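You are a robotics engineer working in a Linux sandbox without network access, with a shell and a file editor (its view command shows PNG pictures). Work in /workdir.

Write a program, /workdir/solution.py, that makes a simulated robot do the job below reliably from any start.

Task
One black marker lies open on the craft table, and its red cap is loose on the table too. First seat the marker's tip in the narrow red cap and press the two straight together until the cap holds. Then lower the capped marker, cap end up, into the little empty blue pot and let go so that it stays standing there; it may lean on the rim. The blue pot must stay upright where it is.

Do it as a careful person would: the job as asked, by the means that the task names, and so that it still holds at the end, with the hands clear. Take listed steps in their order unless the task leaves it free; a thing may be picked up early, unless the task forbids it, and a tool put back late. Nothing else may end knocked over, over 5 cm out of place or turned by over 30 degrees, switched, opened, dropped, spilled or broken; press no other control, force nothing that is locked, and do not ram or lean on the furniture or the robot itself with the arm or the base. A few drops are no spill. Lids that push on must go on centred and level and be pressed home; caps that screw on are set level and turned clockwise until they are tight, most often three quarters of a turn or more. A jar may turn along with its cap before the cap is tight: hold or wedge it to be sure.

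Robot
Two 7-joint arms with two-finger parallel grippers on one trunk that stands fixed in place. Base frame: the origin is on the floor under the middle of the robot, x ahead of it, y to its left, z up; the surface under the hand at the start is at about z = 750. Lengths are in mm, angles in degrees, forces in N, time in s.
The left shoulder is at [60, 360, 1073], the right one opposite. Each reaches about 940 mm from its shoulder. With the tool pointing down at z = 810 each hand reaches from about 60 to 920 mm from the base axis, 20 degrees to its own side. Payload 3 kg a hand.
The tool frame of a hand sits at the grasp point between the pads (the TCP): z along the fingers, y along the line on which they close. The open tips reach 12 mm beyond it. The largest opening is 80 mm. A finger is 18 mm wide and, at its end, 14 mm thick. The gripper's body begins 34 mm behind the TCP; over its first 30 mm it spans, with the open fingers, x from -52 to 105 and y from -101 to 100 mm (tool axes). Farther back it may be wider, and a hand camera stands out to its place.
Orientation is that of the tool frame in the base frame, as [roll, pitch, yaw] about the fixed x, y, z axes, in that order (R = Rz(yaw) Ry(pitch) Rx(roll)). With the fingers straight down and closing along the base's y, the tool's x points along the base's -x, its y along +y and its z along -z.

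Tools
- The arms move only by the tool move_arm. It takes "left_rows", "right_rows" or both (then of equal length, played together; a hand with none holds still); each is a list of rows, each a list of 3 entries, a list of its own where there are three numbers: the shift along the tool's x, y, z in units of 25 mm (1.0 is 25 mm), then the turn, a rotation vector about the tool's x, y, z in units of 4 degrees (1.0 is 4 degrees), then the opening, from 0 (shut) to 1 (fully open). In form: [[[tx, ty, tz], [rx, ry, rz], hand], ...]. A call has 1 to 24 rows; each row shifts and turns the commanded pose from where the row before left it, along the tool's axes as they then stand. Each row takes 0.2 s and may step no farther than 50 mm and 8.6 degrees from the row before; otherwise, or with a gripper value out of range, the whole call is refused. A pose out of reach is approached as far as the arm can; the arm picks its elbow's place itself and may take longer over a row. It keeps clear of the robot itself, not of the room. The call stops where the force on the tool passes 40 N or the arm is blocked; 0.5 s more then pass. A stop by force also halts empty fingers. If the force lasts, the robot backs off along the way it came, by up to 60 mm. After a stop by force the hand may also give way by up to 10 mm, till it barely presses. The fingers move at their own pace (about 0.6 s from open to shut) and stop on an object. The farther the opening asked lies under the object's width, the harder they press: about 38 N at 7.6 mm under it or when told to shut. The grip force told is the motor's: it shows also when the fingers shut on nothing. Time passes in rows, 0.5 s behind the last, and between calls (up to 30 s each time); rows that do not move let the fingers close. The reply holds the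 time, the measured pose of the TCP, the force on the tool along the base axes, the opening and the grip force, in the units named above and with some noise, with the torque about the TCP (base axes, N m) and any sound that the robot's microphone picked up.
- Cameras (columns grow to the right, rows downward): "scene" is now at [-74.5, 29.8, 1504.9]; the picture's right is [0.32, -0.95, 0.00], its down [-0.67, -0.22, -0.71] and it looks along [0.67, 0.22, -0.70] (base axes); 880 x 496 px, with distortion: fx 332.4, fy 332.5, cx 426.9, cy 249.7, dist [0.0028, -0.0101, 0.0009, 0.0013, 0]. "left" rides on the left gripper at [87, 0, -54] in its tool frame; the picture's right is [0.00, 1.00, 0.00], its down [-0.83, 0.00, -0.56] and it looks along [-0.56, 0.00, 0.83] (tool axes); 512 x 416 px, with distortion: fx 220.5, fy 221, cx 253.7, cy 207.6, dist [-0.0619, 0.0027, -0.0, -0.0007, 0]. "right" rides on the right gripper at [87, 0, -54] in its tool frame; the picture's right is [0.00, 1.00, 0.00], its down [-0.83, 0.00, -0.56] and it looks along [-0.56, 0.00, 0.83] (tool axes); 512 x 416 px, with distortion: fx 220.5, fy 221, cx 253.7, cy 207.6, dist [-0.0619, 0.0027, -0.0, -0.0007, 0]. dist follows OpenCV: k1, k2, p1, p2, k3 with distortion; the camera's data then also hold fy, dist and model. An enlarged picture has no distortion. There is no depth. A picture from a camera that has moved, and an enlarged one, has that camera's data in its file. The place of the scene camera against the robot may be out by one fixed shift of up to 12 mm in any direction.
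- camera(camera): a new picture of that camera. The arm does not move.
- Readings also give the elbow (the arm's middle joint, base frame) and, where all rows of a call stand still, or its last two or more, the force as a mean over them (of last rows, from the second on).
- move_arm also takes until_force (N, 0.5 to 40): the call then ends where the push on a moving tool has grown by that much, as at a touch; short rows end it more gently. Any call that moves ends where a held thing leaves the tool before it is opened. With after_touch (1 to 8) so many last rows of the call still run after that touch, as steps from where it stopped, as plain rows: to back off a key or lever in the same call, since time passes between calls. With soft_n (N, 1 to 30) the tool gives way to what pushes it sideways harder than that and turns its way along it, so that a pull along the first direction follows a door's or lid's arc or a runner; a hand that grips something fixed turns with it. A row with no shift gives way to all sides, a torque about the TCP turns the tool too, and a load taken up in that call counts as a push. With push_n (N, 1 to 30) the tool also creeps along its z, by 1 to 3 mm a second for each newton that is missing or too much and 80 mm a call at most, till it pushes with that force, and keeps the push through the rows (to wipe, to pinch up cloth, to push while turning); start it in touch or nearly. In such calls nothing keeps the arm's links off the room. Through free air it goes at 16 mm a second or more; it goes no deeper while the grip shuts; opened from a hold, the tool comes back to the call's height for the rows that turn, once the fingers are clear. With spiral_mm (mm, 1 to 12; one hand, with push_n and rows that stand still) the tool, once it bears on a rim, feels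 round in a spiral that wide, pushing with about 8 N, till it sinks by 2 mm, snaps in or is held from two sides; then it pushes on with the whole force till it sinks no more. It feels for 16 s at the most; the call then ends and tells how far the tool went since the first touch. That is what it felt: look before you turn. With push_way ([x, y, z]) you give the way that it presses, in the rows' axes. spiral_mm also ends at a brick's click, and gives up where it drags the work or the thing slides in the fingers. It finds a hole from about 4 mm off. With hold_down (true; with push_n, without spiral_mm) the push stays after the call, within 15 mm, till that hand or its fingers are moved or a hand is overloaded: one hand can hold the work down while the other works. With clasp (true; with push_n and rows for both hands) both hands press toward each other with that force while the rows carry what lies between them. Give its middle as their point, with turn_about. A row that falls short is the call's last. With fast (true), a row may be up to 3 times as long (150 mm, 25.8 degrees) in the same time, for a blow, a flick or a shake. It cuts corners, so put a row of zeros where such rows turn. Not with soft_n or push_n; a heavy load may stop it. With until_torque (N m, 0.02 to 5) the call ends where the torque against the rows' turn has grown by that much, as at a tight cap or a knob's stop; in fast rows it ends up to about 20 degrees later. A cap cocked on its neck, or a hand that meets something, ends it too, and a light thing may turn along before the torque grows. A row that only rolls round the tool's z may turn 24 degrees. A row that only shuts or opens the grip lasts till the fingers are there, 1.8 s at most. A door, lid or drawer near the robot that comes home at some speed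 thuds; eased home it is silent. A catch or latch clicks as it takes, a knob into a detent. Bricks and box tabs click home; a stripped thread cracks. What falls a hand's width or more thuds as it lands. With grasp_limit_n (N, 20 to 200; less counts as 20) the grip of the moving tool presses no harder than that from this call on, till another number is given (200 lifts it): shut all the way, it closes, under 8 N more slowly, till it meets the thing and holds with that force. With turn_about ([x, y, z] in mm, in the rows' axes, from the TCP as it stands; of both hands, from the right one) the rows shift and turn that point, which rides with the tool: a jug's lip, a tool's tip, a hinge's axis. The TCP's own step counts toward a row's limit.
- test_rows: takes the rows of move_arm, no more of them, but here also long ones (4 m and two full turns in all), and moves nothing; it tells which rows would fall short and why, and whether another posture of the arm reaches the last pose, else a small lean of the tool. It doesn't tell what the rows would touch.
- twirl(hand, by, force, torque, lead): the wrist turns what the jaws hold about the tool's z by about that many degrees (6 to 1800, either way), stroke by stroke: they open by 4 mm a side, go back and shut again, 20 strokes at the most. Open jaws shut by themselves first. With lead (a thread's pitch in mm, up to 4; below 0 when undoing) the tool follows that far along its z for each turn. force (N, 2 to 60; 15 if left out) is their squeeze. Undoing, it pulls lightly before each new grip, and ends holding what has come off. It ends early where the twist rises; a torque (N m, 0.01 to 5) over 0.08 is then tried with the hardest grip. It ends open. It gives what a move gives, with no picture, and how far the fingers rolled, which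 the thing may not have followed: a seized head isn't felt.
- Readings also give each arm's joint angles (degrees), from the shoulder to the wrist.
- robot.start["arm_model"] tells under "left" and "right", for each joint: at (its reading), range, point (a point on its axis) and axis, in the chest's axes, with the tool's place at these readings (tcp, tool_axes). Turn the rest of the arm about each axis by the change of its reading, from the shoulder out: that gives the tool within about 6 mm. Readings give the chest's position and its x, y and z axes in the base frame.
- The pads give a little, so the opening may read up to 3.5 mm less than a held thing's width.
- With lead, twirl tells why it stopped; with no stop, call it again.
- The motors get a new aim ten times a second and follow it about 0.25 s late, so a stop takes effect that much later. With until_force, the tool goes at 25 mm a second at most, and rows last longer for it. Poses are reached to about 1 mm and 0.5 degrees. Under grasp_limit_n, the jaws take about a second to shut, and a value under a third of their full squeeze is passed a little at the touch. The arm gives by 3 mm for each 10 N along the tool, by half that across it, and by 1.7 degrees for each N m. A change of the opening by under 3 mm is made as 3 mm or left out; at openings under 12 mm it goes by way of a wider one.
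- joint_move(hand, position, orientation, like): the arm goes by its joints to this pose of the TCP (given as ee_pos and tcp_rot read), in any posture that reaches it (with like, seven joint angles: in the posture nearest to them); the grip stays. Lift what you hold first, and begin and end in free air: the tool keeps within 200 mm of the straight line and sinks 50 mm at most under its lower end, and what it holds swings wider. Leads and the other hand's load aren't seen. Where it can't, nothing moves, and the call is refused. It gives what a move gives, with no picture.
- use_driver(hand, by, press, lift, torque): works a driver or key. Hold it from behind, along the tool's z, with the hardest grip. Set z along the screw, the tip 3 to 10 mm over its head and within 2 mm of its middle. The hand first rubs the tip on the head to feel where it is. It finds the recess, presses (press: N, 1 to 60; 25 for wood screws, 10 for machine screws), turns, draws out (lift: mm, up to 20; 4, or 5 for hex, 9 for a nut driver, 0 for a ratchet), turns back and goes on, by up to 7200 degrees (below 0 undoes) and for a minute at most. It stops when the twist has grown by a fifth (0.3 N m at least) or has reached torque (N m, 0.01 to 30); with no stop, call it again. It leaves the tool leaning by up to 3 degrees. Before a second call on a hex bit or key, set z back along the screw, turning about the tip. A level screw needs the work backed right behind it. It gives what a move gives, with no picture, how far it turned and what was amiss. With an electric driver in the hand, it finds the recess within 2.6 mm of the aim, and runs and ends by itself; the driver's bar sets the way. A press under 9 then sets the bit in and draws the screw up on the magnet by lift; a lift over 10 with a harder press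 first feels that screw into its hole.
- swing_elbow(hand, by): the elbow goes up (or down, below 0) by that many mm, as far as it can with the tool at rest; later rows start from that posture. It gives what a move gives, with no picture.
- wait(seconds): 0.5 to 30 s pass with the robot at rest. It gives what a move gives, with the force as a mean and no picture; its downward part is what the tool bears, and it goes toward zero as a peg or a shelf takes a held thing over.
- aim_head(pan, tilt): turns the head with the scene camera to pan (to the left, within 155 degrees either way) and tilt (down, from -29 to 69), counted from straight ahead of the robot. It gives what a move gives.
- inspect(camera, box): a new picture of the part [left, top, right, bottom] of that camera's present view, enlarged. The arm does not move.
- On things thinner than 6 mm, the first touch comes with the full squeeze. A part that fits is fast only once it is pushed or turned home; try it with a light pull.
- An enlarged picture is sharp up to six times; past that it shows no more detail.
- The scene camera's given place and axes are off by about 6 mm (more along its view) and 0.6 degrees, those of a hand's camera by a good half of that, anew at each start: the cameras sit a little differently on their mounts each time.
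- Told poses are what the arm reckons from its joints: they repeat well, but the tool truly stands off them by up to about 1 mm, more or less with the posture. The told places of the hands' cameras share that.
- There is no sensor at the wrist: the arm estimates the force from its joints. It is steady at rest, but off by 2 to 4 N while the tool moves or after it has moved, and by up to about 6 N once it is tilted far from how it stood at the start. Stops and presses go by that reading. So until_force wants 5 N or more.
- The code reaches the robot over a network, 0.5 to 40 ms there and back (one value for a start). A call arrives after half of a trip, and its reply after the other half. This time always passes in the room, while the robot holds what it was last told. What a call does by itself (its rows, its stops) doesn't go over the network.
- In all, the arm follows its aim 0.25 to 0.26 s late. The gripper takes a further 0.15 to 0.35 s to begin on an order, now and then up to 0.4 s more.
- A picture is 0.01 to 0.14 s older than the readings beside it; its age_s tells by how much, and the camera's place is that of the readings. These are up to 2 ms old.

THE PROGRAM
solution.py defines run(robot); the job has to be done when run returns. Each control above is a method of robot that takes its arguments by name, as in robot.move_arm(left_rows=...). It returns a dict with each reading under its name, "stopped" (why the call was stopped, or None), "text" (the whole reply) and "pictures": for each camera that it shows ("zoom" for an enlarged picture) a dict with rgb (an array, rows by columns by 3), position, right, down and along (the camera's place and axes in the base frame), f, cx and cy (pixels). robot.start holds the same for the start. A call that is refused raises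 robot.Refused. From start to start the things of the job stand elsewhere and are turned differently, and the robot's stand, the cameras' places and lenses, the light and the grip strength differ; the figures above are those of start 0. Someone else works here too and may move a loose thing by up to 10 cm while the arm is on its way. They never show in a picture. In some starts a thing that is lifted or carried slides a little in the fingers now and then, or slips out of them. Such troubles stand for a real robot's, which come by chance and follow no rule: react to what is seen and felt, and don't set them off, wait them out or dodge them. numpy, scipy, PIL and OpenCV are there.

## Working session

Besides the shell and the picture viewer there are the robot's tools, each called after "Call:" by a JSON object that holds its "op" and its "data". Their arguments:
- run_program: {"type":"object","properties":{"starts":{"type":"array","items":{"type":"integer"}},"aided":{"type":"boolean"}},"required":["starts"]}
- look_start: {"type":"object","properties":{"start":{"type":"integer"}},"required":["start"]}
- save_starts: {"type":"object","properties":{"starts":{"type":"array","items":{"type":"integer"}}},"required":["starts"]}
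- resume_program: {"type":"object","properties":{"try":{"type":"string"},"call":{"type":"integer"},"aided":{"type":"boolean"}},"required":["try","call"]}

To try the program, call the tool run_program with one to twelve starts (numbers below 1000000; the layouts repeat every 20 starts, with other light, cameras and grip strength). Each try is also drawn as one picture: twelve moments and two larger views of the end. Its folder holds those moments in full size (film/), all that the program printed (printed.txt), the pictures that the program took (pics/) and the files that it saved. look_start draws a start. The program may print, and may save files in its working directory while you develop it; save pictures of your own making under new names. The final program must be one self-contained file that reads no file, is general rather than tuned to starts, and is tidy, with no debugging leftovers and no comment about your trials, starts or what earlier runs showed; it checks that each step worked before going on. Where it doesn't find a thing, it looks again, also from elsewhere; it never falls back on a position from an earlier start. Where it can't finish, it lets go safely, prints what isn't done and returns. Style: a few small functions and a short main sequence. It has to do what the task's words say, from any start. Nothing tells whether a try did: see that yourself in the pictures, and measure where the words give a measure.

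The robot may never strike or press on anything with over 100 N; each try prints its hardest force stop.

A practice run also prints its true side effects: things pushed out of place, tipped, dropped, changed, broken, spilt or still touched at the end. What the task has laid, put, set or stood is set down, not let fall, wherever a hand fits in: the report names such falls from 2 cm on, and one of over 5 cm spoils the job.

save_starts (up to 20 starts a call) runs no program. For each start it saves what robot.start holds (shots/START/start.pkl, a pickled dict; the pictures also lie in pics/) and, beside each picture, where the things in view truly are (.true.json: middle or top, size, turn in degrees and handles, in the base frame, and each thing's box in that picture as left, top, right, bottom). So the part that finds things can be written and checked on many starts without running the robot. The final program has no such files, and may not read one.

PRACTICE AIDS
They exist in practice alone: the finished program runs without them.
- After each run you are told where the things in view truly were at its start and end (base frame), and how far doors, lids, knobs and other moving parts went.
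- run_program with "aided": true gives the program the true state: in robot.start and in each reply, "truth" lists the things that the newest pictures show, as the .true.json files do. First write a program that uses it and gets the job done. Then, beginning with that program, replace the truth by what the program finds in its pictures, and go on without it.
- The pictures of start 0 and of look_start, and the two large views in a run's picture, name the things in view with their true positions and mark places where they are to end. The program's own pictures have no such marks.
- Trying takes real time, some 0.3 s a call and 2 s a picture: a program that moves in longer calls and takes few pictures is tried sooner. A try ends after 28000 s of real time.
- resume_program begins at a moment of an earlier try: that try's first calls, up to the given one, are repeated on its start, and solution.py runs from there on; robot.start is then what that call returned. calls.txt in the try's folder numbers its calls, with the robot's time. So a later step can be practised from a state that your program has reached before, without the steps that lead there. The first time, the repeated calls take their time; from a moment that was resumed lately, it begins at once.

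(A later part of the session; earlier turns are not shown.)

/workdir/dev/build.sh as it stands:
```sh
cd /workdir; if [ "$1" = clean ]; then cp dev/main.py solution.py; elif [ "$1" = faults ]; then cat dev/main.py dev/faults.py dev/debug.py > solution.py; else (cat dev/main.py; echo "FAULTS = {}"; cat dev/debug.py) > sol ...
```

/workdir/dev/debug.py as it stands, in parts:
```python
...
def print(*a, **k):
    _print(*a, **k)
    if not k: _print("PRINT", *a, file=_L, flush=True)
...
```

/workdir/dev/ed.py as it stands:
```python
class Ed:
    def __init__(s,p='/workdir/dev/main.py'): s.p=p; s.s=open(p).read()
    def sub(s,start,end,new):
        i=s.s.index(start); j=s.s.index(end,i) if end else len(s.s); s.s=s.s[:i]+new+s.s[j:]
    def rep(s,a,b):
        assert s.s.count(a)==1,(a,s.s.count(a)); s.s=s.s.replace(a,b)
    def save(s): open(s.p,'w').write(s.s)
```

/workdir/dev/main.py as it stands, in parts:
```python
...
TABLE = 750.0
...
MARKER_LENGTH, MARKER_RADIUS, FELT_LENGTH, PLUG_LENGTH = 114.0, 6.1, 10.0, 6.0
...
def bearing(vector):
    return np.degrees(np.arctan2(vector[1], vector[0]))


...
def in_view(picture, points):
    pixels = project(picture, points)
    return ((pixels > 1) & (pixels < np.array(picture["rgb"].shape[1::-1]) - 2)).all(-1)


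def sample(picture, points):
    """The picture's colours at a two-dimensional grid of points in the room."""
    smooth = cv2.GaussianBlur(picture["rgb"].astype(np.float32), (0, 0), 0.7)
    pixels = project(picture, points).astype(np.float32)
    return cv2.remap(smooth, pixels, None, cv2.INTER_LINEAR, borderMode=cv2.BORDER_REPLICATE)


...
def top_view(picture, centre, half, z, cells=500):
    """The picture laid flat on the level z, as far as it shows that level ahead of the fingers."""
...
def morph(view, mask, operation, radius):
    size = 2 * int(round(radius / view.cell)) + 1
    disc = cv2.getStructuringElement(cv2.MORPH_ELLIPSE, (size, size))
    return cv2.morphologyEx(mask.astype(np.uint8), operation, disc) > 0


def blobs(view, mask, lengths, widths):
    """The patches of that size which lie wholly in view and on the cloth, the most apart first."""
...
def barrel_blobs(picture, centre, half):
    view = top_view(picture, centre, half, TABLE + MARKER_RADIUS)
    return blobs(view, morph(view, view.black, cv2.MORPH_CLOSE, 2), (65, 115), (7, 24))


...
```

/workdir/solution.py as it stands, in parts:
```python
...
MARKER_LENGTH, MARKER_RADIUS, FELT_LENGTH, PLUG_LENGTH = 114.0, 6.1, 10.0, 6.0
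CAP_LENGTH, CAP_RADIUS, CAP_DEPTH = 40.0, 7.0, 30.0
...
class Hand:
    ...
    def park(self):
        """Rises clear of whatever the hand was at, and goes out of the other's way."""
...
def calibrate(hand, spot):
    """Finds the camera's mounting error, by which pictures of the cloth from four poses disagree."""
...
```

```bash
cd /workdir && cat > /tmp/sm2.py <<'E'
import sys, pickle, numpy as np
sys.path.insert(0,'/workdir/dev')
from main import *
ims=[]
for run,k in (('024_start16',49),('024_start16',56),('024_start16',67),('024_start16',80)):
    P=pickle.load(open(f'/workdir/runs/{run}/pics.pkl','rb'))
    p=P[k]; centre=np.mean(p['pts'],0)
    view = top_view(p, centre, 100, TABLE + MARKER_RADIUS,400)
    rgb=sample(p,view.points).clip(0,255).astype(np.uint8)
    m=np.zeros_like(rgb); m[view.red]=(255,0,0); m[view.black,1]=255; m[~view.seen,2]=120
    ims.append(np.vstack([rgb,m]))
    print([(round(b.length),round(b.apart,2)) for b in barrel_blobs(p,centre,100)], [(round(b.length),round(b.apart,2)) for b in blobs(view, morph(view, view.black, cv2.MORPH_CLOSE, 2), (40, 190), (5, 44))])
cv2.imwrite('/tmp/sm.png',np.hstack(ims)[...,::-1])
E
python3 /tmp/sm2.py
```

```text
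[] [(121, np.float64(0.84))]
[] [(122, np.float64(0.84))]
[] [(121, np.float64(0.84))]
[] [(121, np.float64(0.84))]
```

View /tmp/sm.png

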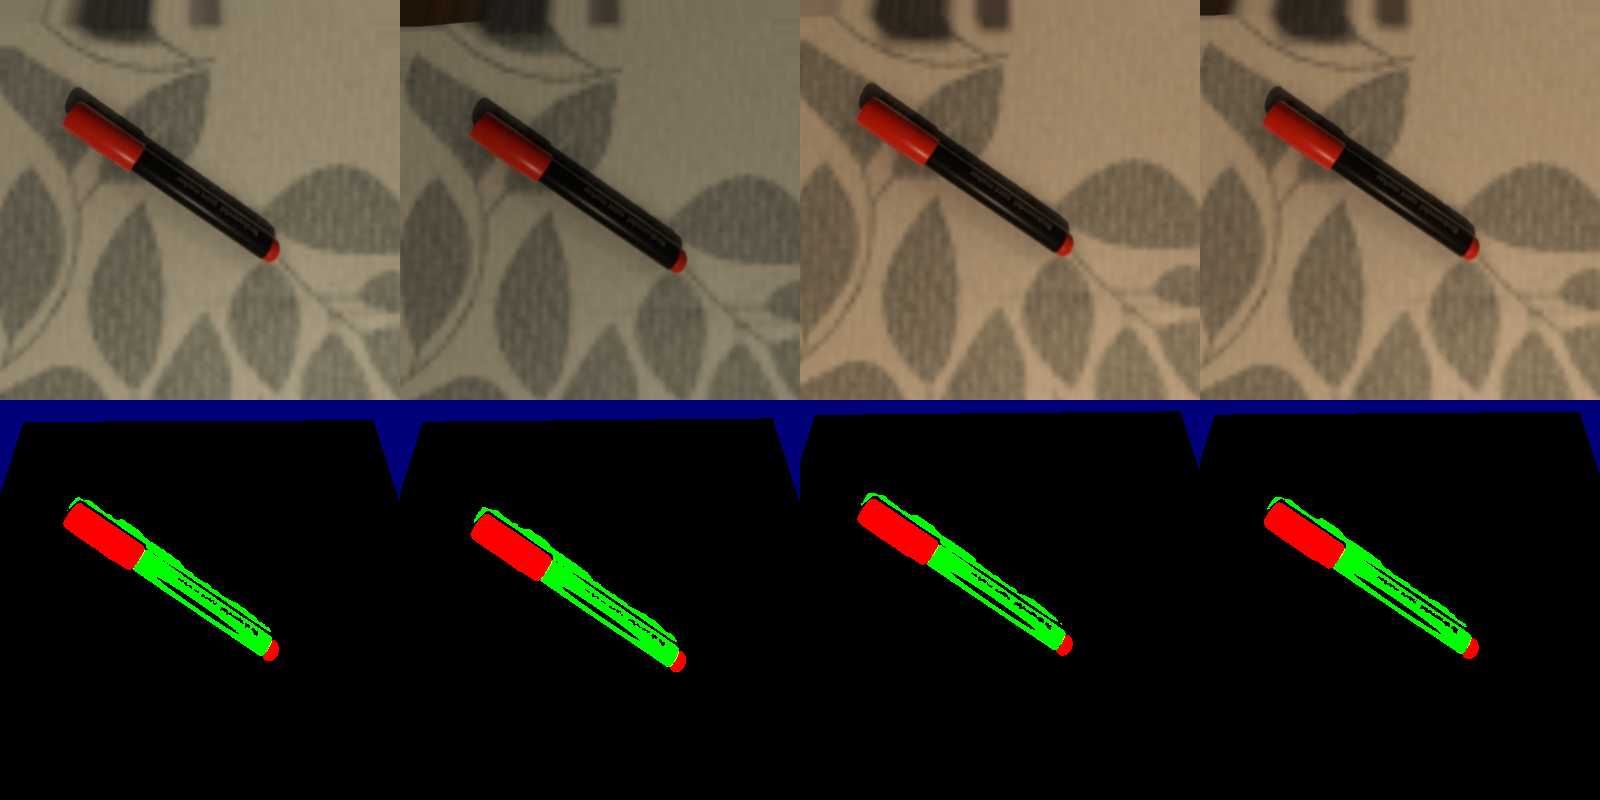

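```bash
cd /workdir && python3 - <<'E'
import sys; sys.path.insert(0,'/workdir/dev')
from ed import Ed
e=Ed()
e.rep('''    return blobs(view, morph(view, view.black, cv2.MORPH_CLOSE, 2), (65, 115), (7, 24))''','''    return blobs(view, morph(view, view.black, cv2.MORPH_CLOSE, 2), (65, 140), (7, 30))      # shadow and all''')
e.save()
E
python3 /tmp/sm3.py | tail -14
cat > /tmp/rank.py <<'E'
# rank of the true item among the lookout guesses
import sys, pickle, numpy as np, glob, re, os
sys.path.insert(0,'/workdir/dev')
from main import *
from collections import Counter
C=Counter()
for run in sorted(glob.glob('/workdir/runs/0*')):
    if int(run.split('/')[-1][:3])<19 or not os.path.exists(run+'/pics.pkl'): continue
    for k,p in enumerate(pickle.load(open(run+'/pics.pkl','rb'))):
        if p['pts'] is not None or p['tcp'][2]<990 or k<8: continue
        for name,spot in (('red marker',barrel_blobs),('red marker cap',cap_blobs),('painted mini pot',pot_blobs)):
            t=p['truth'].get(name)
            if not t or t['centre'][2]>775: continue
            c=np.array(t['centre'])
            vis=in_view(p,c[None]).all() and -((c-p['position'])@p['tool'])[0] < 0.95*((c-p['position'])@p['tool'])[2]
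            B=spot(p,p['tcp'],450)
            d=[np.linalg.norm((b.centre-c)[:2]) for b in B]
            r=next((i for i,x in enumerate(d) if x<35),None)
            C[name,bool(vis),r,len(B)-(r is not None)]+=1
for k in sorted(C,key=str): print(k,C[k])
E
python3 /tmp/rank.py
```

```text
/024_start16 64 [   nan    nan    nan    2.8    0.2 -124.4] [475. -17. 757.] 145.0
/024_start16 67 [   nan    nan    nan    3.6   -1.4 -124.3] [475. -17. 757.] 145.0
/024_start16 69 [   nan    nan    nan    3.6   -1.5 -124.3] [475. -17. 757.] 145.0
/024_start16 72 [   nan    nan    nan    3.3   -1.4 -124.3] [475. -17. 757.] 145.0
/024_start16 76 [   nan    nan    nan    3.3   -1.3 -124.2] [475. -17. 757.] 145.0
/024_start16 78 [   nan    nan    nan    3.3   -1.6 -124.2] [475. -17. 757.] 145.0
/024_start16 80 [   nan    nan    nan    3.5   -1.3 -124.2] [475. -17. 757.] 145.0
/024_start17 34 [-1.6 -2.2 63.2 -1.  -1.9 65.3] [ 527. -239.  757.] -26.0
/024_start17 35 [-1.5 -1.8 63.  -0.7 -1.7 65.3] [ 527. -239.  757.] -26.0
/024_start17 36 [  -2.1    3.3 -127.5   -0.5    0.3 -124.1] [474. -15. 757.] 145.0
/024_start17 37 [  -1.7    3.3 -127.7   -0.2    0.2 -124.2] [474. -15. 757.] 145.0
s/024_start3 25 [ -0.9   1.  115.    0.3   3.  115.3] [477.  36. 756.] -155.0
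s/024_start3 26 [ -0.2   0.7 115.1   0.9   2.7 115.4] [477.  36. 756.] -155.0
190 [-5.500e-01 -7.000e-02  8.946e+01  6.500e-01  4.800e-01  9.022e+01] [ 1.63  1.46 74.76  1.49  1.17 89.94]
('painted mini pot', False, None, 0) 233
('painted mini pot', False, None, 1) 2
('painted mini pot', False, None, 2) 1
('painted mini pot', True, 0, 0) 207
('painted mini pot', True, None, 0) 49
('red marker cap', False, None, 0) 48
('red marker cap', False, None, 1) 4
('red marker cap', True, 0, 0) 154
('red marker cap', True, None, 0) 20
('red marker', False, None, 0) 23
('red marker', True, 0, 0) 217
('red marker', True, 1, 1) 12
('red marker', True, 1, 2) 2
('red marker', True, None, 0) 18
```

```bash
cd /workdir && cat > /tmp/rank2.py <<'E'
import sys, pickle, numpy as np, glob, re, os
sys.path.insert(0,'/workdir/dev')
from main import *
from collections import Counter
C=Counter()
for run in sorted(glob.glob('/workdir/runs/0*')):
    if int(run.split('/')[-1][:3])<19 or not os.path.exists(run+'/pics.pkl'): continue
    for k,p in enumerate(pickle.load(open(run+'/pics.pkl','rb'))):
        if p['pts'] is not None or p['tcp'][2]<990 or k<8: continue
        for name,spot in (('red marker',barrel_blobs),('red marker cap',cap_blobs),('painted mini pot',pot_blobs)):
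            t=p['truth'].get(name)
            if not t or t['centre'][2]>775: continue
            c=np.array(t['centre'])
            vis=in_view(p,c[None]).all() and -((c-p['position'])@p['tool'])[0] < 0.95*((c-p['position'])@p['tool'])[2]
            B=spot(p,p['tcp'],450)
            d=[np.linalg.norm((b.centre-c)[:2]) for b in B]
            r=next((i for i,x in enumerate(d) if x<35),None)
            if (vis and r!=0) or len(B)>(r is not None):
                C[run[-11:],name[-6:],p['side'][0],tuple((p['tcp'][:2]/10).round().astype(int).tolist()),round(bearing(p['tool'][:,0])/5)*5%360,tuple(c[:2].astype(int).tolist()),r,tuple((tuple((b.centre[:2]/10).round().astype(int).tolist()),round(b.length,-1).item()) for b,x in zip(B,d) if x>=35)]+=1
for k in sorted(C,key=lambda k:(k[1],k[0])): print(*k,C[k])
E
python3 /tmp/rank2.py | cut -c1-140
```

```text
/021_start0 er cap r (50, -24) 180 (418, 100) None () 1
/021_start5 er cap r (50, -24) 180 (468, 200) None (((47, 5), 10.0),) 1
/022_start9 er cap l (43, 12) 180 (518, 150) None () 1
/023_start5 er cap r (50, -24) 180 (468, 200) None (((47, 5), 10.0),) 1
/023_start9 er cap l (43, 12) 180 (518, 150) None () 1
/024_start5 er cap r (50, -24) 180 (468, 200) None (((47, 5), 10.0),) 1
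/024_start9 er cap l (43, 12) 180 (518, 150) None () 1
019_start22 er cap r (50, -24) 180 (518, 200) None () 1
019_start33 er cap r (50, -24) 180 (468, 150) None () 2
019_start37 er cap r (50, -24) 180 (468, 150) None () 2
020_start63 er cap l (43, 12) 180 (518, 200) None () 1
020_start66 er cap l (43, 12) 180 (518, 150) None () 1
020_start67 er cap r (50, -24) 180 (418, 100) None () 1
020_start69 er cap l (43, 12) 180 (518, 150) None () 1
020_start75 er cap r (50, -24) 180 (418, 200) None (((42, 5), 10.0),) 1
022_start19 er cap l (43, 12) 180 (377, -205) None () 1
022_start19 er cap l (52, -5) 180 (377, -205) None () 1
024_start16 er cap l (52, 25) 180 (644, -188) None () 1
024_start16 er cap l (52, 25) 180 (449, -56) None () 2
024_start17 er cap r (50, -24) 180 (468, 150) None () 2
/022_start6 marker r (50, -24) 180 (520, 57) None () 1
/022_start6 marker l (52, -5) 180 (478, 38) 1 (((65, -48), 70.0),) 1
/022_start6 marker l (33, 5) 180 (477, 39) 1 (((21, 4), 70.0),) 1
/022_start6 marker l (52, -5) 180 (477, 39) 1 (((66, -48), 70.0),) 1
/022_start6 marker l (52, -5) 180 (477, 39) 1 (((66, -47), 70.0),) 1
/022_start6 marker l (52, -5) 180 (478, 39) 1 (((65, -47), 70.0),) 1
/022_start6 marker l (52, -5) 180 (478, 39) 1 (((66, -47), 70.0),) 1
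/022_start6 marker l (52, -5) 180 (477, 39) 1 (((65, -48), 70.0),) 1
/022_start6 marker l (52, -5) 180 (477, 38) 1 (((65, -47), 70.0),) 1
/022_start6 marker l (52, -5) 180 (477, 40) 1 (((65, -47), 70.0),) 1
/023_start6 marker r (50, -24) 180 (520, 57) None () 1
/023_start6 marker l (43, 12) 115 (479, 38) 1 (((31, 14), 80.0), ((28, 12), 70.0)) 1
/023_start6 marker l (52, 25) 115 (479, 38) None () 1
/023_start6 marker l (52, -5) 115 (479, 38) None () 1
/023_start6 marker l (43, 12) 115 (478, 40) 1 (((31, 14), 80.0), ((28, 12), 70.0)) 1
/023_start6 marker l (52, 25) 115 (478, 40) None () 1
/023_start6 marker l (52, -5) 115 (478, 40) None () 1
/024_start3 marker r (50, -24) 180 (520, 107) None () 1
/024_start3 marker l (52, 25) 115 (477, 36) None () 1
/024_start3 marker l (52, -5) 115 (477, 36) None () 1
/024_start9 marker r (50, -24) 180 (520, 57) None () 1
020_start75 marker r (50, -24) 180 (420, 107) None () 1
022_start16 marker l (52, -5) 180 (680, -239) 1 (((64, -48), 70.0),) 1
022_start19 marker l (52, -5) 180 (390, -250) 1 (((66, -47), 70.0),) 1
024_start16 marker l (33, 5) 180 (475, -17) None () 2
024_start16 marker l (52, -5) 115 (475, -17) 1 (((86, 7), 70.0),) 1
024_start16 marker l (33, 5) 115 (475, -17) None () 2
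024_start16 marker r (62, -30) 180 (475, -17) None () 1
024_start16 marker r (35, -35) 180 (475, -17) None () 1
024_start16 marker r (50, -24) 235 (475, -17) None () 1
/022_start3 ni pot r (50, -24) 180 (722, -227) None () 1
/022_start6 ni pot r (50, -24) 180 (680, -288) None () 17
/022_start6 ni pot l (52, -5) 180 (680, -288) None () 1
/022_start9 ni pot l (43, 12) 180 (491, -238) None () 4
/022_start9 ni pot r (62, -30) 180 (491, -238) None () 2
/023_start5 ni pot r (50, -24) 180 (656, -245) None () 1
/023_start6 ni pot r (50, -24) 180 (680, -288) None () 2
/023_start6 ni pot l (52, 25) 115 (680, -288) None (((96, 29), 40.0),) 1
/023_start6 ni pot l (52, 25) 115 (680, -288) None (((95, 29), 40.0),) 1
/023_start9 ni pot l (43, 12) 180 (491, -238) None () 7
/024_start9 ni pot l (43, 12) 180 (491, -238) None () 1
019_start22 ni pot r (46, 6) 180 (634, -211) None () 1
019_start38 ni pot l (43, 12) 180 (568, -263) None () 1
019_start45 ni pot r (50, -24) 180 (656, -245) None () 2
019_start50 ni pot l (43, 12) 180 (597, -270) None () 1
020_start69 ni pot l (43, 12) 180 (491, -238) None () 1
020_start71 ni pot l (43, 12) 180 (580, -126) None () 1
020_start75 ni pot l (43, 12) 180 (501, -251) None () 1
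022_start16 ni pot l (52, -5) 180 (655, -370) None () 1
022_start16 ni pot r (56, 0) 180 (655, -370) None () 1
024_start16 ni pot r (56, 0) 180 (655, -370) None () 1
024_start16 ni pot r (35, -35) 235 (655, -370) None () 1
024_start17 ni pot l (52, -5) 180 (506, -378) None () 1
024_start17 ni pot l (52, 25) 115 (506, -378) None (((90, 28), 70.0), ((73, 42), 40.0)) 1
```

```bash
cd /workdir && cat > dev/faults.py <<'E'
FAULTS = {
 16: [("<measure_hanging", 1, "right", "toss")],
 15: [("<pick", 2, "right", ("tilt", 200, 60, 30))],
 11: [(">line_up", 1, "right", ("at", (470, 265, 880)))],
 1: [(">line_up", 1, "left", "drop")],
}
E
sed -i 's/ 15: .*/ 15: [(">line_up", 1, "right", ("tilt", 200, 60, 30))],/; s/ 11: .*/ 11: [("<pick", 2, "right", ("at", (470, 262, 850)))],/' dev/faults.py; cat dev/faults.py; sh dev/build.sh faults
```

```text
FAULTS = {
 16: [("<measure_hanging", 1, "right", "toss")],
 15: [(">line_up", 1, "right", ("tilt", 200, 60, 30))],
 11: [("<pick", 2, "right", ("at", (470, 262, 850)))],
 1: [(">line_up", 1, "left", "drop")],
}
```

Call:
{"op": "run_program", "data": {"starts": [16,15,11,1], "aided": true}}

```text
start 16: the program ran to its end; ended at 267 s after 177 calls; force stops 0; side effects: none; picture: runs/025_start16/film.png
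truly, at the start (base frame, mm): red marker middle [520.0, 7.0, 756.0], turned -180.0 degrees; painted mini pot middle [655.0, -370.0, 770.0], turned 59.0 degrees; red marker cap middle [518.0, 100.0, 770.0], turned 180.0 degrees; statice sprig middle [741.0, 99.0, 793.0], turned 180.0 degrees; small cotton boll middle [737.0, 109.0, 788.0], turned 180.0 degrees; bunny tail middle [754.0, 123.0, 799.0], turned -180.0 degrees; grey marker cap middle [793.0, 164.0, 845.0], turned -116.0 degrees; lemon yellow marker cap middle [780.0, 193.0, 838.0], turned -175.0 degrees; seed head middle [756.0, 96.0, 794.0], turned 180.0 degrees; straw flower middle [770.0, 104.0, 799.0], turned -180.0 degrees; cotton boll middle [748.0, 138.0, 791.0], turned -180.0 degrees; mint marker cap middle [806.0, 148.0, 842.0], turned -126.0 degrees; royal blue marker cap middle [815.0, 186.0, 858.0], turned 3.0 degrees; lilac marker cap middle [819.0, 174.0, 858.0], turned 160.0 degrees; white marker cap middle [787.0, 219.0, 839.0], turned 165.0 degrees; berry sprig middle [777.0, 115.0, 795.0], turned 180.0 degrees
truly, at the end (base frame, mm): red marker middle [655.0, -349.0, 802.0], turned -106.0 degrees; painted mini pot middle [655.0, -371.0, 770.0], turned 59.0 degrees; red marker cap middle [654.0, -322.0, 840.0], turned 74.0 degrees; clay-filled pot middle [800.0, 442.0, 770.0], turned 180.0 degrees; clay-filled pot middle [778.0, 368.0, 770.0], turned 30.0 degrees; foam brush middle [807.0, 528.0, 763.0], turned -163.0 degrees; foam brush middle [826.0, 503.0, 765.0], turned -179.0 degrees; sequin sachet middle [828.0, 637.0, 760.0], turned 177.0 degrees; glitter tube middle [844.0, 613.0, 758.0], turned -57.0 degrees; steel dish middle [842.0, 621.0, 756.0], turned 180.0 degrees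; foam brush middle [829.0, 515.0, 756.0], turned 161.0 degrees; clay-filled pot middle [875.0, 457.0, 771.0], turned -110.0 degrees; clay-filled pot middle [853.0, 382.0, 770.0], turned -40.0 degrees
Trouble: a thing has slipped out of the fingers.
The capped marker stands in the blue pot.

start 15: the program ran to its end; ended at 214 s after 137 calls; force stops 0; side effects: none; picture: runs/025_start15/film.png
truly, at the start (base frame, mm): red marker middle [420.0, 107.0, 756.0], turned -180.0 degrees; painted mini pot middle [501.0, -251.0, 770.0], turned 90.0 degrees; grey marker cap middle [693.0, 264.0, 845.0], turned -116.0 degrees; lemon yellow marker cap middle [680.0, 293.0, 838.0], turned -175.0 degrees; royal blue marker cap middle [715.0, 286.0, 858.0], turned 3.0 degrees; mint marker cap middle [706.0, 248.0, 842.0], turned -126.0 degrees; statice sprig middle [641.0, 199.0, 793.0], turned 180.0 degrees; lilac marker cap middle [719.0, 274.0, 858.0], turned 160.0 degrees; bunny tail middle [654.0, 223.0, 799.0], turned -180.0 degrees; white marker cap middle [687.0, 319.0, 839.0], turned 165.0 degrees; small cotton boll middle [637.0, 209.0, 788.0], turned 180.0 degrees; straw flower middle [670.0, 204.0, 799.0], turned -180.0 degrees; red marker cap middle [418.0, 200.0, 770.0], turned 180.0 degrees; seed head middle [656.0, 196.0, 794.0], turned 180.0 degrees; cotton boll middle [648.0, 238.0, 791.0], turned -180.0 degrees; ivory marker cap middle [728.0, 297.0, 857.0], turned 30.0 degrees
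truly, at the end (base frame, mm): red marker middle [501.0, -231.0, 802.0], turned 27.0 degrees; painted mini pot middle [501.0, -252.0, 770.0], turned 90.0 degrees; red marker cap middle [503.0, -205.0, 841.0], turned -2.0 degrees; clay-filled pot middle [678.0, 468.0, 770.0], turned 30.0 degrees; clay-filled pot middle [700.0, 542.0, 770.0], turned 180.0 degrees; sponge middle [575.0, 790.0, 766.0]; foam brush middle [707.0, 628.0, 763.0], turned -163.0 degrees; white marker cap middle [687.0, 319.0, 839.0], turned 165.0 degrees; foam brush middle [726.0, 603.0, 765.0], turned -179.0 degrees; clay-filled pot middle [753.0, 482.0, 770.0], turned -40.0 degrees; pale pink marker cap middle [711.0, 336.0, 840.0], turned 7.0 degrees; foam brush middle [729.0, 615.0, 756.0], turned 161.0 degrees; lemon yellow marker cap middle [680.0, 293.0, 838.0], turned -175.0 degrees; glitter tube middle [730.0, 397.0, 758.0], turned -167.0 degrees; steel dish middle [729.0, 398.0, 756.0], turned -180.0 degrees; petrol marker cap middle [733.0, 345.0, 839.0], turned 38.0 degrees
Trouble: a thing has slipped out of the fingers.
The capped marker stands in the blue pot.

start 11: the program ran to its end; ended at 164 s after 118 calls; force stops 0; side effects: none; picture: runs/025_start11/film.png
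truly, at the start (base frame, mm): red marker middle [470.0, 107.0, 756.0], turned 180.0 degrees; painted mini pot middle [580.0, -126.0, 770.0], turned -120.0 degrees; lemon yellow marker cap middle [730.0, 293.0, 838.0], turned -175.0 degrees; white marker cap middle [738.0, 319.0, 839.0], turned 165.0 degrees; red marker cap middle [468.0, 200.0, 770.0], turned 180.0 degrees; grey marker cap middle [743.0, 264.0, 845.0], turned -116.0 degrees; royal blue marker cap middle [766.0, 286.0, 858.0], turned 3.0 degrees; pale pink marker cap middle [762.0, 336.0, 840.0], turned 7.0 degrees; cotton boll middle [698.0, 237.0, 791.0], turned 180.0 degrees; bunny tail middle [704.0, 223.0, 799.0], turned 180.0 degrees; lilac marker cap middle [770.0, 274.0, 858.0], turned 160.0 degrees; ivory marker cap middle [778.0, 296.0, 857.0], turned 30.0 degrees; mint marker cap middle [756.0, 248.0, 842.0], turned -126.0 degrees; small cotton boll middle [687.0, 209.0, 788.0], turned 180.0 degrees; statice sprig middle [691.0, 199.0, 793.0], turned 180.0 degrees; paper blossom middle [725.0, 241.0, 793.0], turned 180.0 degrees
truly, at the end (base frame, mm): red marker middle [580.0, -105.0, 802.0], turned 88.0 degrees; painted mini pot middle [580.0, -126.0, 770.0], turned -120.0 degrees; red marker cap middle [580.0, -80.0, 842.0], turned -89.0 degrees; clay-filled pot middle [729.0, 467.0, 770.0], turned 30.0 degrees; clay-filled pot middle [750.0, 542.0, 770.0], turned 180.0 degrees; sponge middle [625.0, 790.0, 766.0]; statice sprig middle [691.0, 199.0, 793.0], turned 180.0 degrees; seed head middle [706.0, 196.0, 794.0], turned 180.0 degrees; straw flower middle [720.0, 204.0, 799.0], turned 180.0 degrees; small cotton boll middle [687.0, 209.0, 788.0], turned 180.0 degrees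; white marker cap middle [738.0, 319.0, 839.0], turned 165.0 degrees; bunny tail middle [704.0, 223.0, 799.0], turned 180.0 degrees; foam brush middle [757.0, 628.0, 763.0], turned -164.0 degrees; berry sprig middle [727.0, 215.0, 795.0], turned 180.0 degrees; pale pink marker cap middle [762.0, 336.0, 840.0], turned 7.0 degrees; dried flower pot middle [712.0, 212.0, 770.0], turned 180.0 degrees
Trouble: a thing has slipped out of the fingers.
The capped marker stands in the blue pot.

start 1: the program ran to its end; ended at 166 s after 113 calls; force stops 0; side effects: none; picture: runs/025_start1/film.png
truly, at the start (base frame, mm): red marker middle [470.0, 7.0, 756.0], turned -180.0 degrees; painted mini pot middle [503.0, -348.0, 770.0], turned 85.0 degrees; royal blue marker cap middle [765.0, 186.0, 858.0], turned 3.0 degrees; lemon yellow marker cap middle [730.0, 193.0, 838.0], turned -175.0 degrees; grey marker cap middle [743.0, 164.0, 845.0], turned -116.0 degrees; lilac marker cap middle [769.0, 174.0, 858.0], turned 160.0 degrees; white marker cap middle [737.0, 219.0, 839.0], turned 165.0 degrees; ivory marker cap middle [778.0, 197.0, 857.0], turned 30.0 degrees; mint marker cap middle [756.0, 148.0, 842.0], turned -126.0 degrees; pale pink marker cap middle [761.0, 236.0, 840.0], turned 7.0 degrees; violet marker cap middle [791.0, 178.0, 849.0], turned -38.0 degrees; salmon marker cap middle [791.0, 161.0, 848.0], turned -87.0 degrees; petrol marker cap middle [783.0, 245.0, 839.0], turned 38.0 degrees; grass green marker cap middle [815.0, 214.0, 857.0], turned 144.0 degrees; lime marker cap middle [813.0, 181.0, 850.0], turned -23.0 degrees; bunny tail middle [704.0, 123.0, 799.0], turned -180.0 degrees
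truly, at the end (base frame, mm): red marker middle [503.0, -328.0, 802.0], turned 95.0 degrees; painted mini pot middle [503.0, -349.0, 770.0], turned 86.0 degrees; red marker cap middle [503.0, -304.0, 842.0], turned -90.0 degrees; sponge middle [625.0, 690.0, 766.0]; clay-filled pot middle [750.0, 442.0, 770.0], turned 180.0 degrees; white paint jar lid middle [630.0, 820.0, 797.0], turned -90.0 degrees; clay-filled pot middle [728.0, 368.0, 770.0], turned 30.0 degrees; white paint jar middle [630.0, 820.0, 775.0], turned -90.0 degrees; foam brush middle [757.0, 528.0, 763.0], turned -163.0 degrees; foam brush middle [776.0, 503.0, 765.0], turned -179.0 degrees; glitter tube middle [794.0, 613.0, 758.0], turned -57.0 degrees; sequin sachet middle [778.0, 637.0, 760.0], turned 177.0 degrees; foam brush middle [779.0, 515.0, 756.0], turned 161.0 degrees; steel dish middle [792.0, 621.0, 756.0], turned 180.0 degrees; clay-filled pot middle [825.0, 457.0, 771.0], turned -110.0 degrees; clay-filled pot middle [803.0, 382.0, 770.0], turned -40.0 degrees
Trouble: a thing has slipped out of the fingers.
The capped marker stands in the blue pot.
```

```bash
cd /workdir && python3 - <<'E'
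import sys; sys.path.insert(0,'/workdir/dev')
from ed import Ed
e=Ed()
e.rep('''    calibrate(left, (450, 430))
    left.park()
    calibrate(right, (480, -240))
''','')
e.rep('''    """Does what is left of the job, from wherever things are."""
''','''    """Does what is left of the job, from wherever things are."""
    for hand, spot in ((left, (450, 430)), (right, (480, -240))):
        if not hand.mount_error.any():
            calibrate(hand, spot)
            hand.park()
''')
e.rep('''TRAVEL = TABLE + 150                    # height of the TCP between places
CARRY = TABLE + 185                     # the same with the marker hanging from the hand
LOWEST = TABLE + 14                     # and with the fingertips just off the table
''','''TRAVEL = TABLE + 150                    # height of the TCP between places
CARRY = TABLE + 185                     # the same with the marker hanging from the hand
LOWEST = TABLE + 14                     # the same with the fingertips just off the table
''')
e.rep('HANG = MARKER_LENGTH - CAP_DEPTH         # from','HANG = MARKER_LENGTH - CAP_DEPTH        # from')
e.save()
E
sh dev/build.sh clean; python3 -m pyflakes solution.py 2>&1 | head; awk 'length>120' solution.py; python3 - <<'E'
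import re
s=open('/workdir/solution.py').read()
for n in set(re.findall(r'^(?:def|class) (\w+)|^    def (\w+)',s,re.M)):
    n=n[0] or n[1]
    if len(re.findall(r'\b'+n+r'\b',s))<2: print('unused',n)
for n in set(re.findall(r'\b[A-Z][A-Z_]{2,}\b',s)):
    if len(re.findall(r'\b'+n+r'\b',s))<2 and 'cv2.'+n not in s: print('unused',n)
E
sed -n '/^def attempt/,$p' solution.py
```

```text
python3.13: No module named pyflakes
unused __init__
unused TCP
unused ZXY
def attempt(left, right, job):
    """Does what is left of the job, from wherever things are."""
    for hand, spot in ((left, (450, 430)), (right, (480, -240))):
        if not hand.mount_error.any():
            calibrate(hand, spot)
            hand.park()
    if job.pot.place is None:
        find(right, job.pot)
    if job.capped and not (left.load or right.load):
        standing = job.cap.place is not None and upright_marker(right, job.cap.place)
        if standing:
            pick(right, job.cap, standing)
        elif shows_in_pot(right, job.pot.place):
            return
    if not (job.capped and right.holds_from_behind()):
        right.park()
        cap_marker(left, right, job)
    if left.load:
        hand_over(left, right)
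    stand_in_pot(right, job)
    if not shows_in_pot(right, job.pot.place):
        raise Missed("the marker does not stand in the pot")


def withdraw(left, right, job, start_afresh):
    """Brings both hands into the clear. To start afresh, they set down what they hold."""
    for hand in (right, left):
        if hand.load and not hand.holds():
            hand.load.item.place, hand.load = hand.position, None
    if job.capped and left.load and right.load:
        right.set_opening(40)
    for hand in (right, left):
        hand.park()
    for hand in (right, left) if start_afresh else ():
        hand.unwind()
        if hand.load:
            put_down(hand, job)


def run(robot):
    readings = dict(robot.start)
    left = Hand(robot, readings, "left", 115, ((430, 120, 1000), (520, 250, 1000), (520, -50, 1000), (330, 50, 1050)))
    right = Hand(robot, readings, "right", 235,
                 ((500, -240, 1050), (460, 60, 1000), (620, -300, 1000), (560, 0, 1050), (350, -350, 1000)))
    job = SimpleNamespace(
        marker=SimpleNamespace(name="marker", spot=barrel_blobs, study=study_marker, place=None),
        cap=SimpleNamespace(name="cap", spot=cap_blobs, study=study_cap, place=None),
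        pot=SimpleNamespace(name="blue pot", spot=pot_blobs, study=study_pot, place=None),
        capped=False)
    troubles = []
    while len(troubles) < ATTEMPTS and sum(isinstance(trouble, Unseen) for trouble in troubles) < 2:
        try:
            if troubles:
                withdraw(left, right, job, not isinstance(troubles[-1], Missed))
            attempt(left, right, job)
            print("The capped marker stands in the blue pot.")
            return
        except (Trouble, robot.Refused) as trouble:
            troubles.append(trouble)
            print(f"Trouble: {trouble}.")
    with suppress(Trouble, robot.Refused):
        withdraw(left, right, job, True)
    print("Not done: the marker is not in the pot" + ("." if job.capped else " and its cap is not on."))
```

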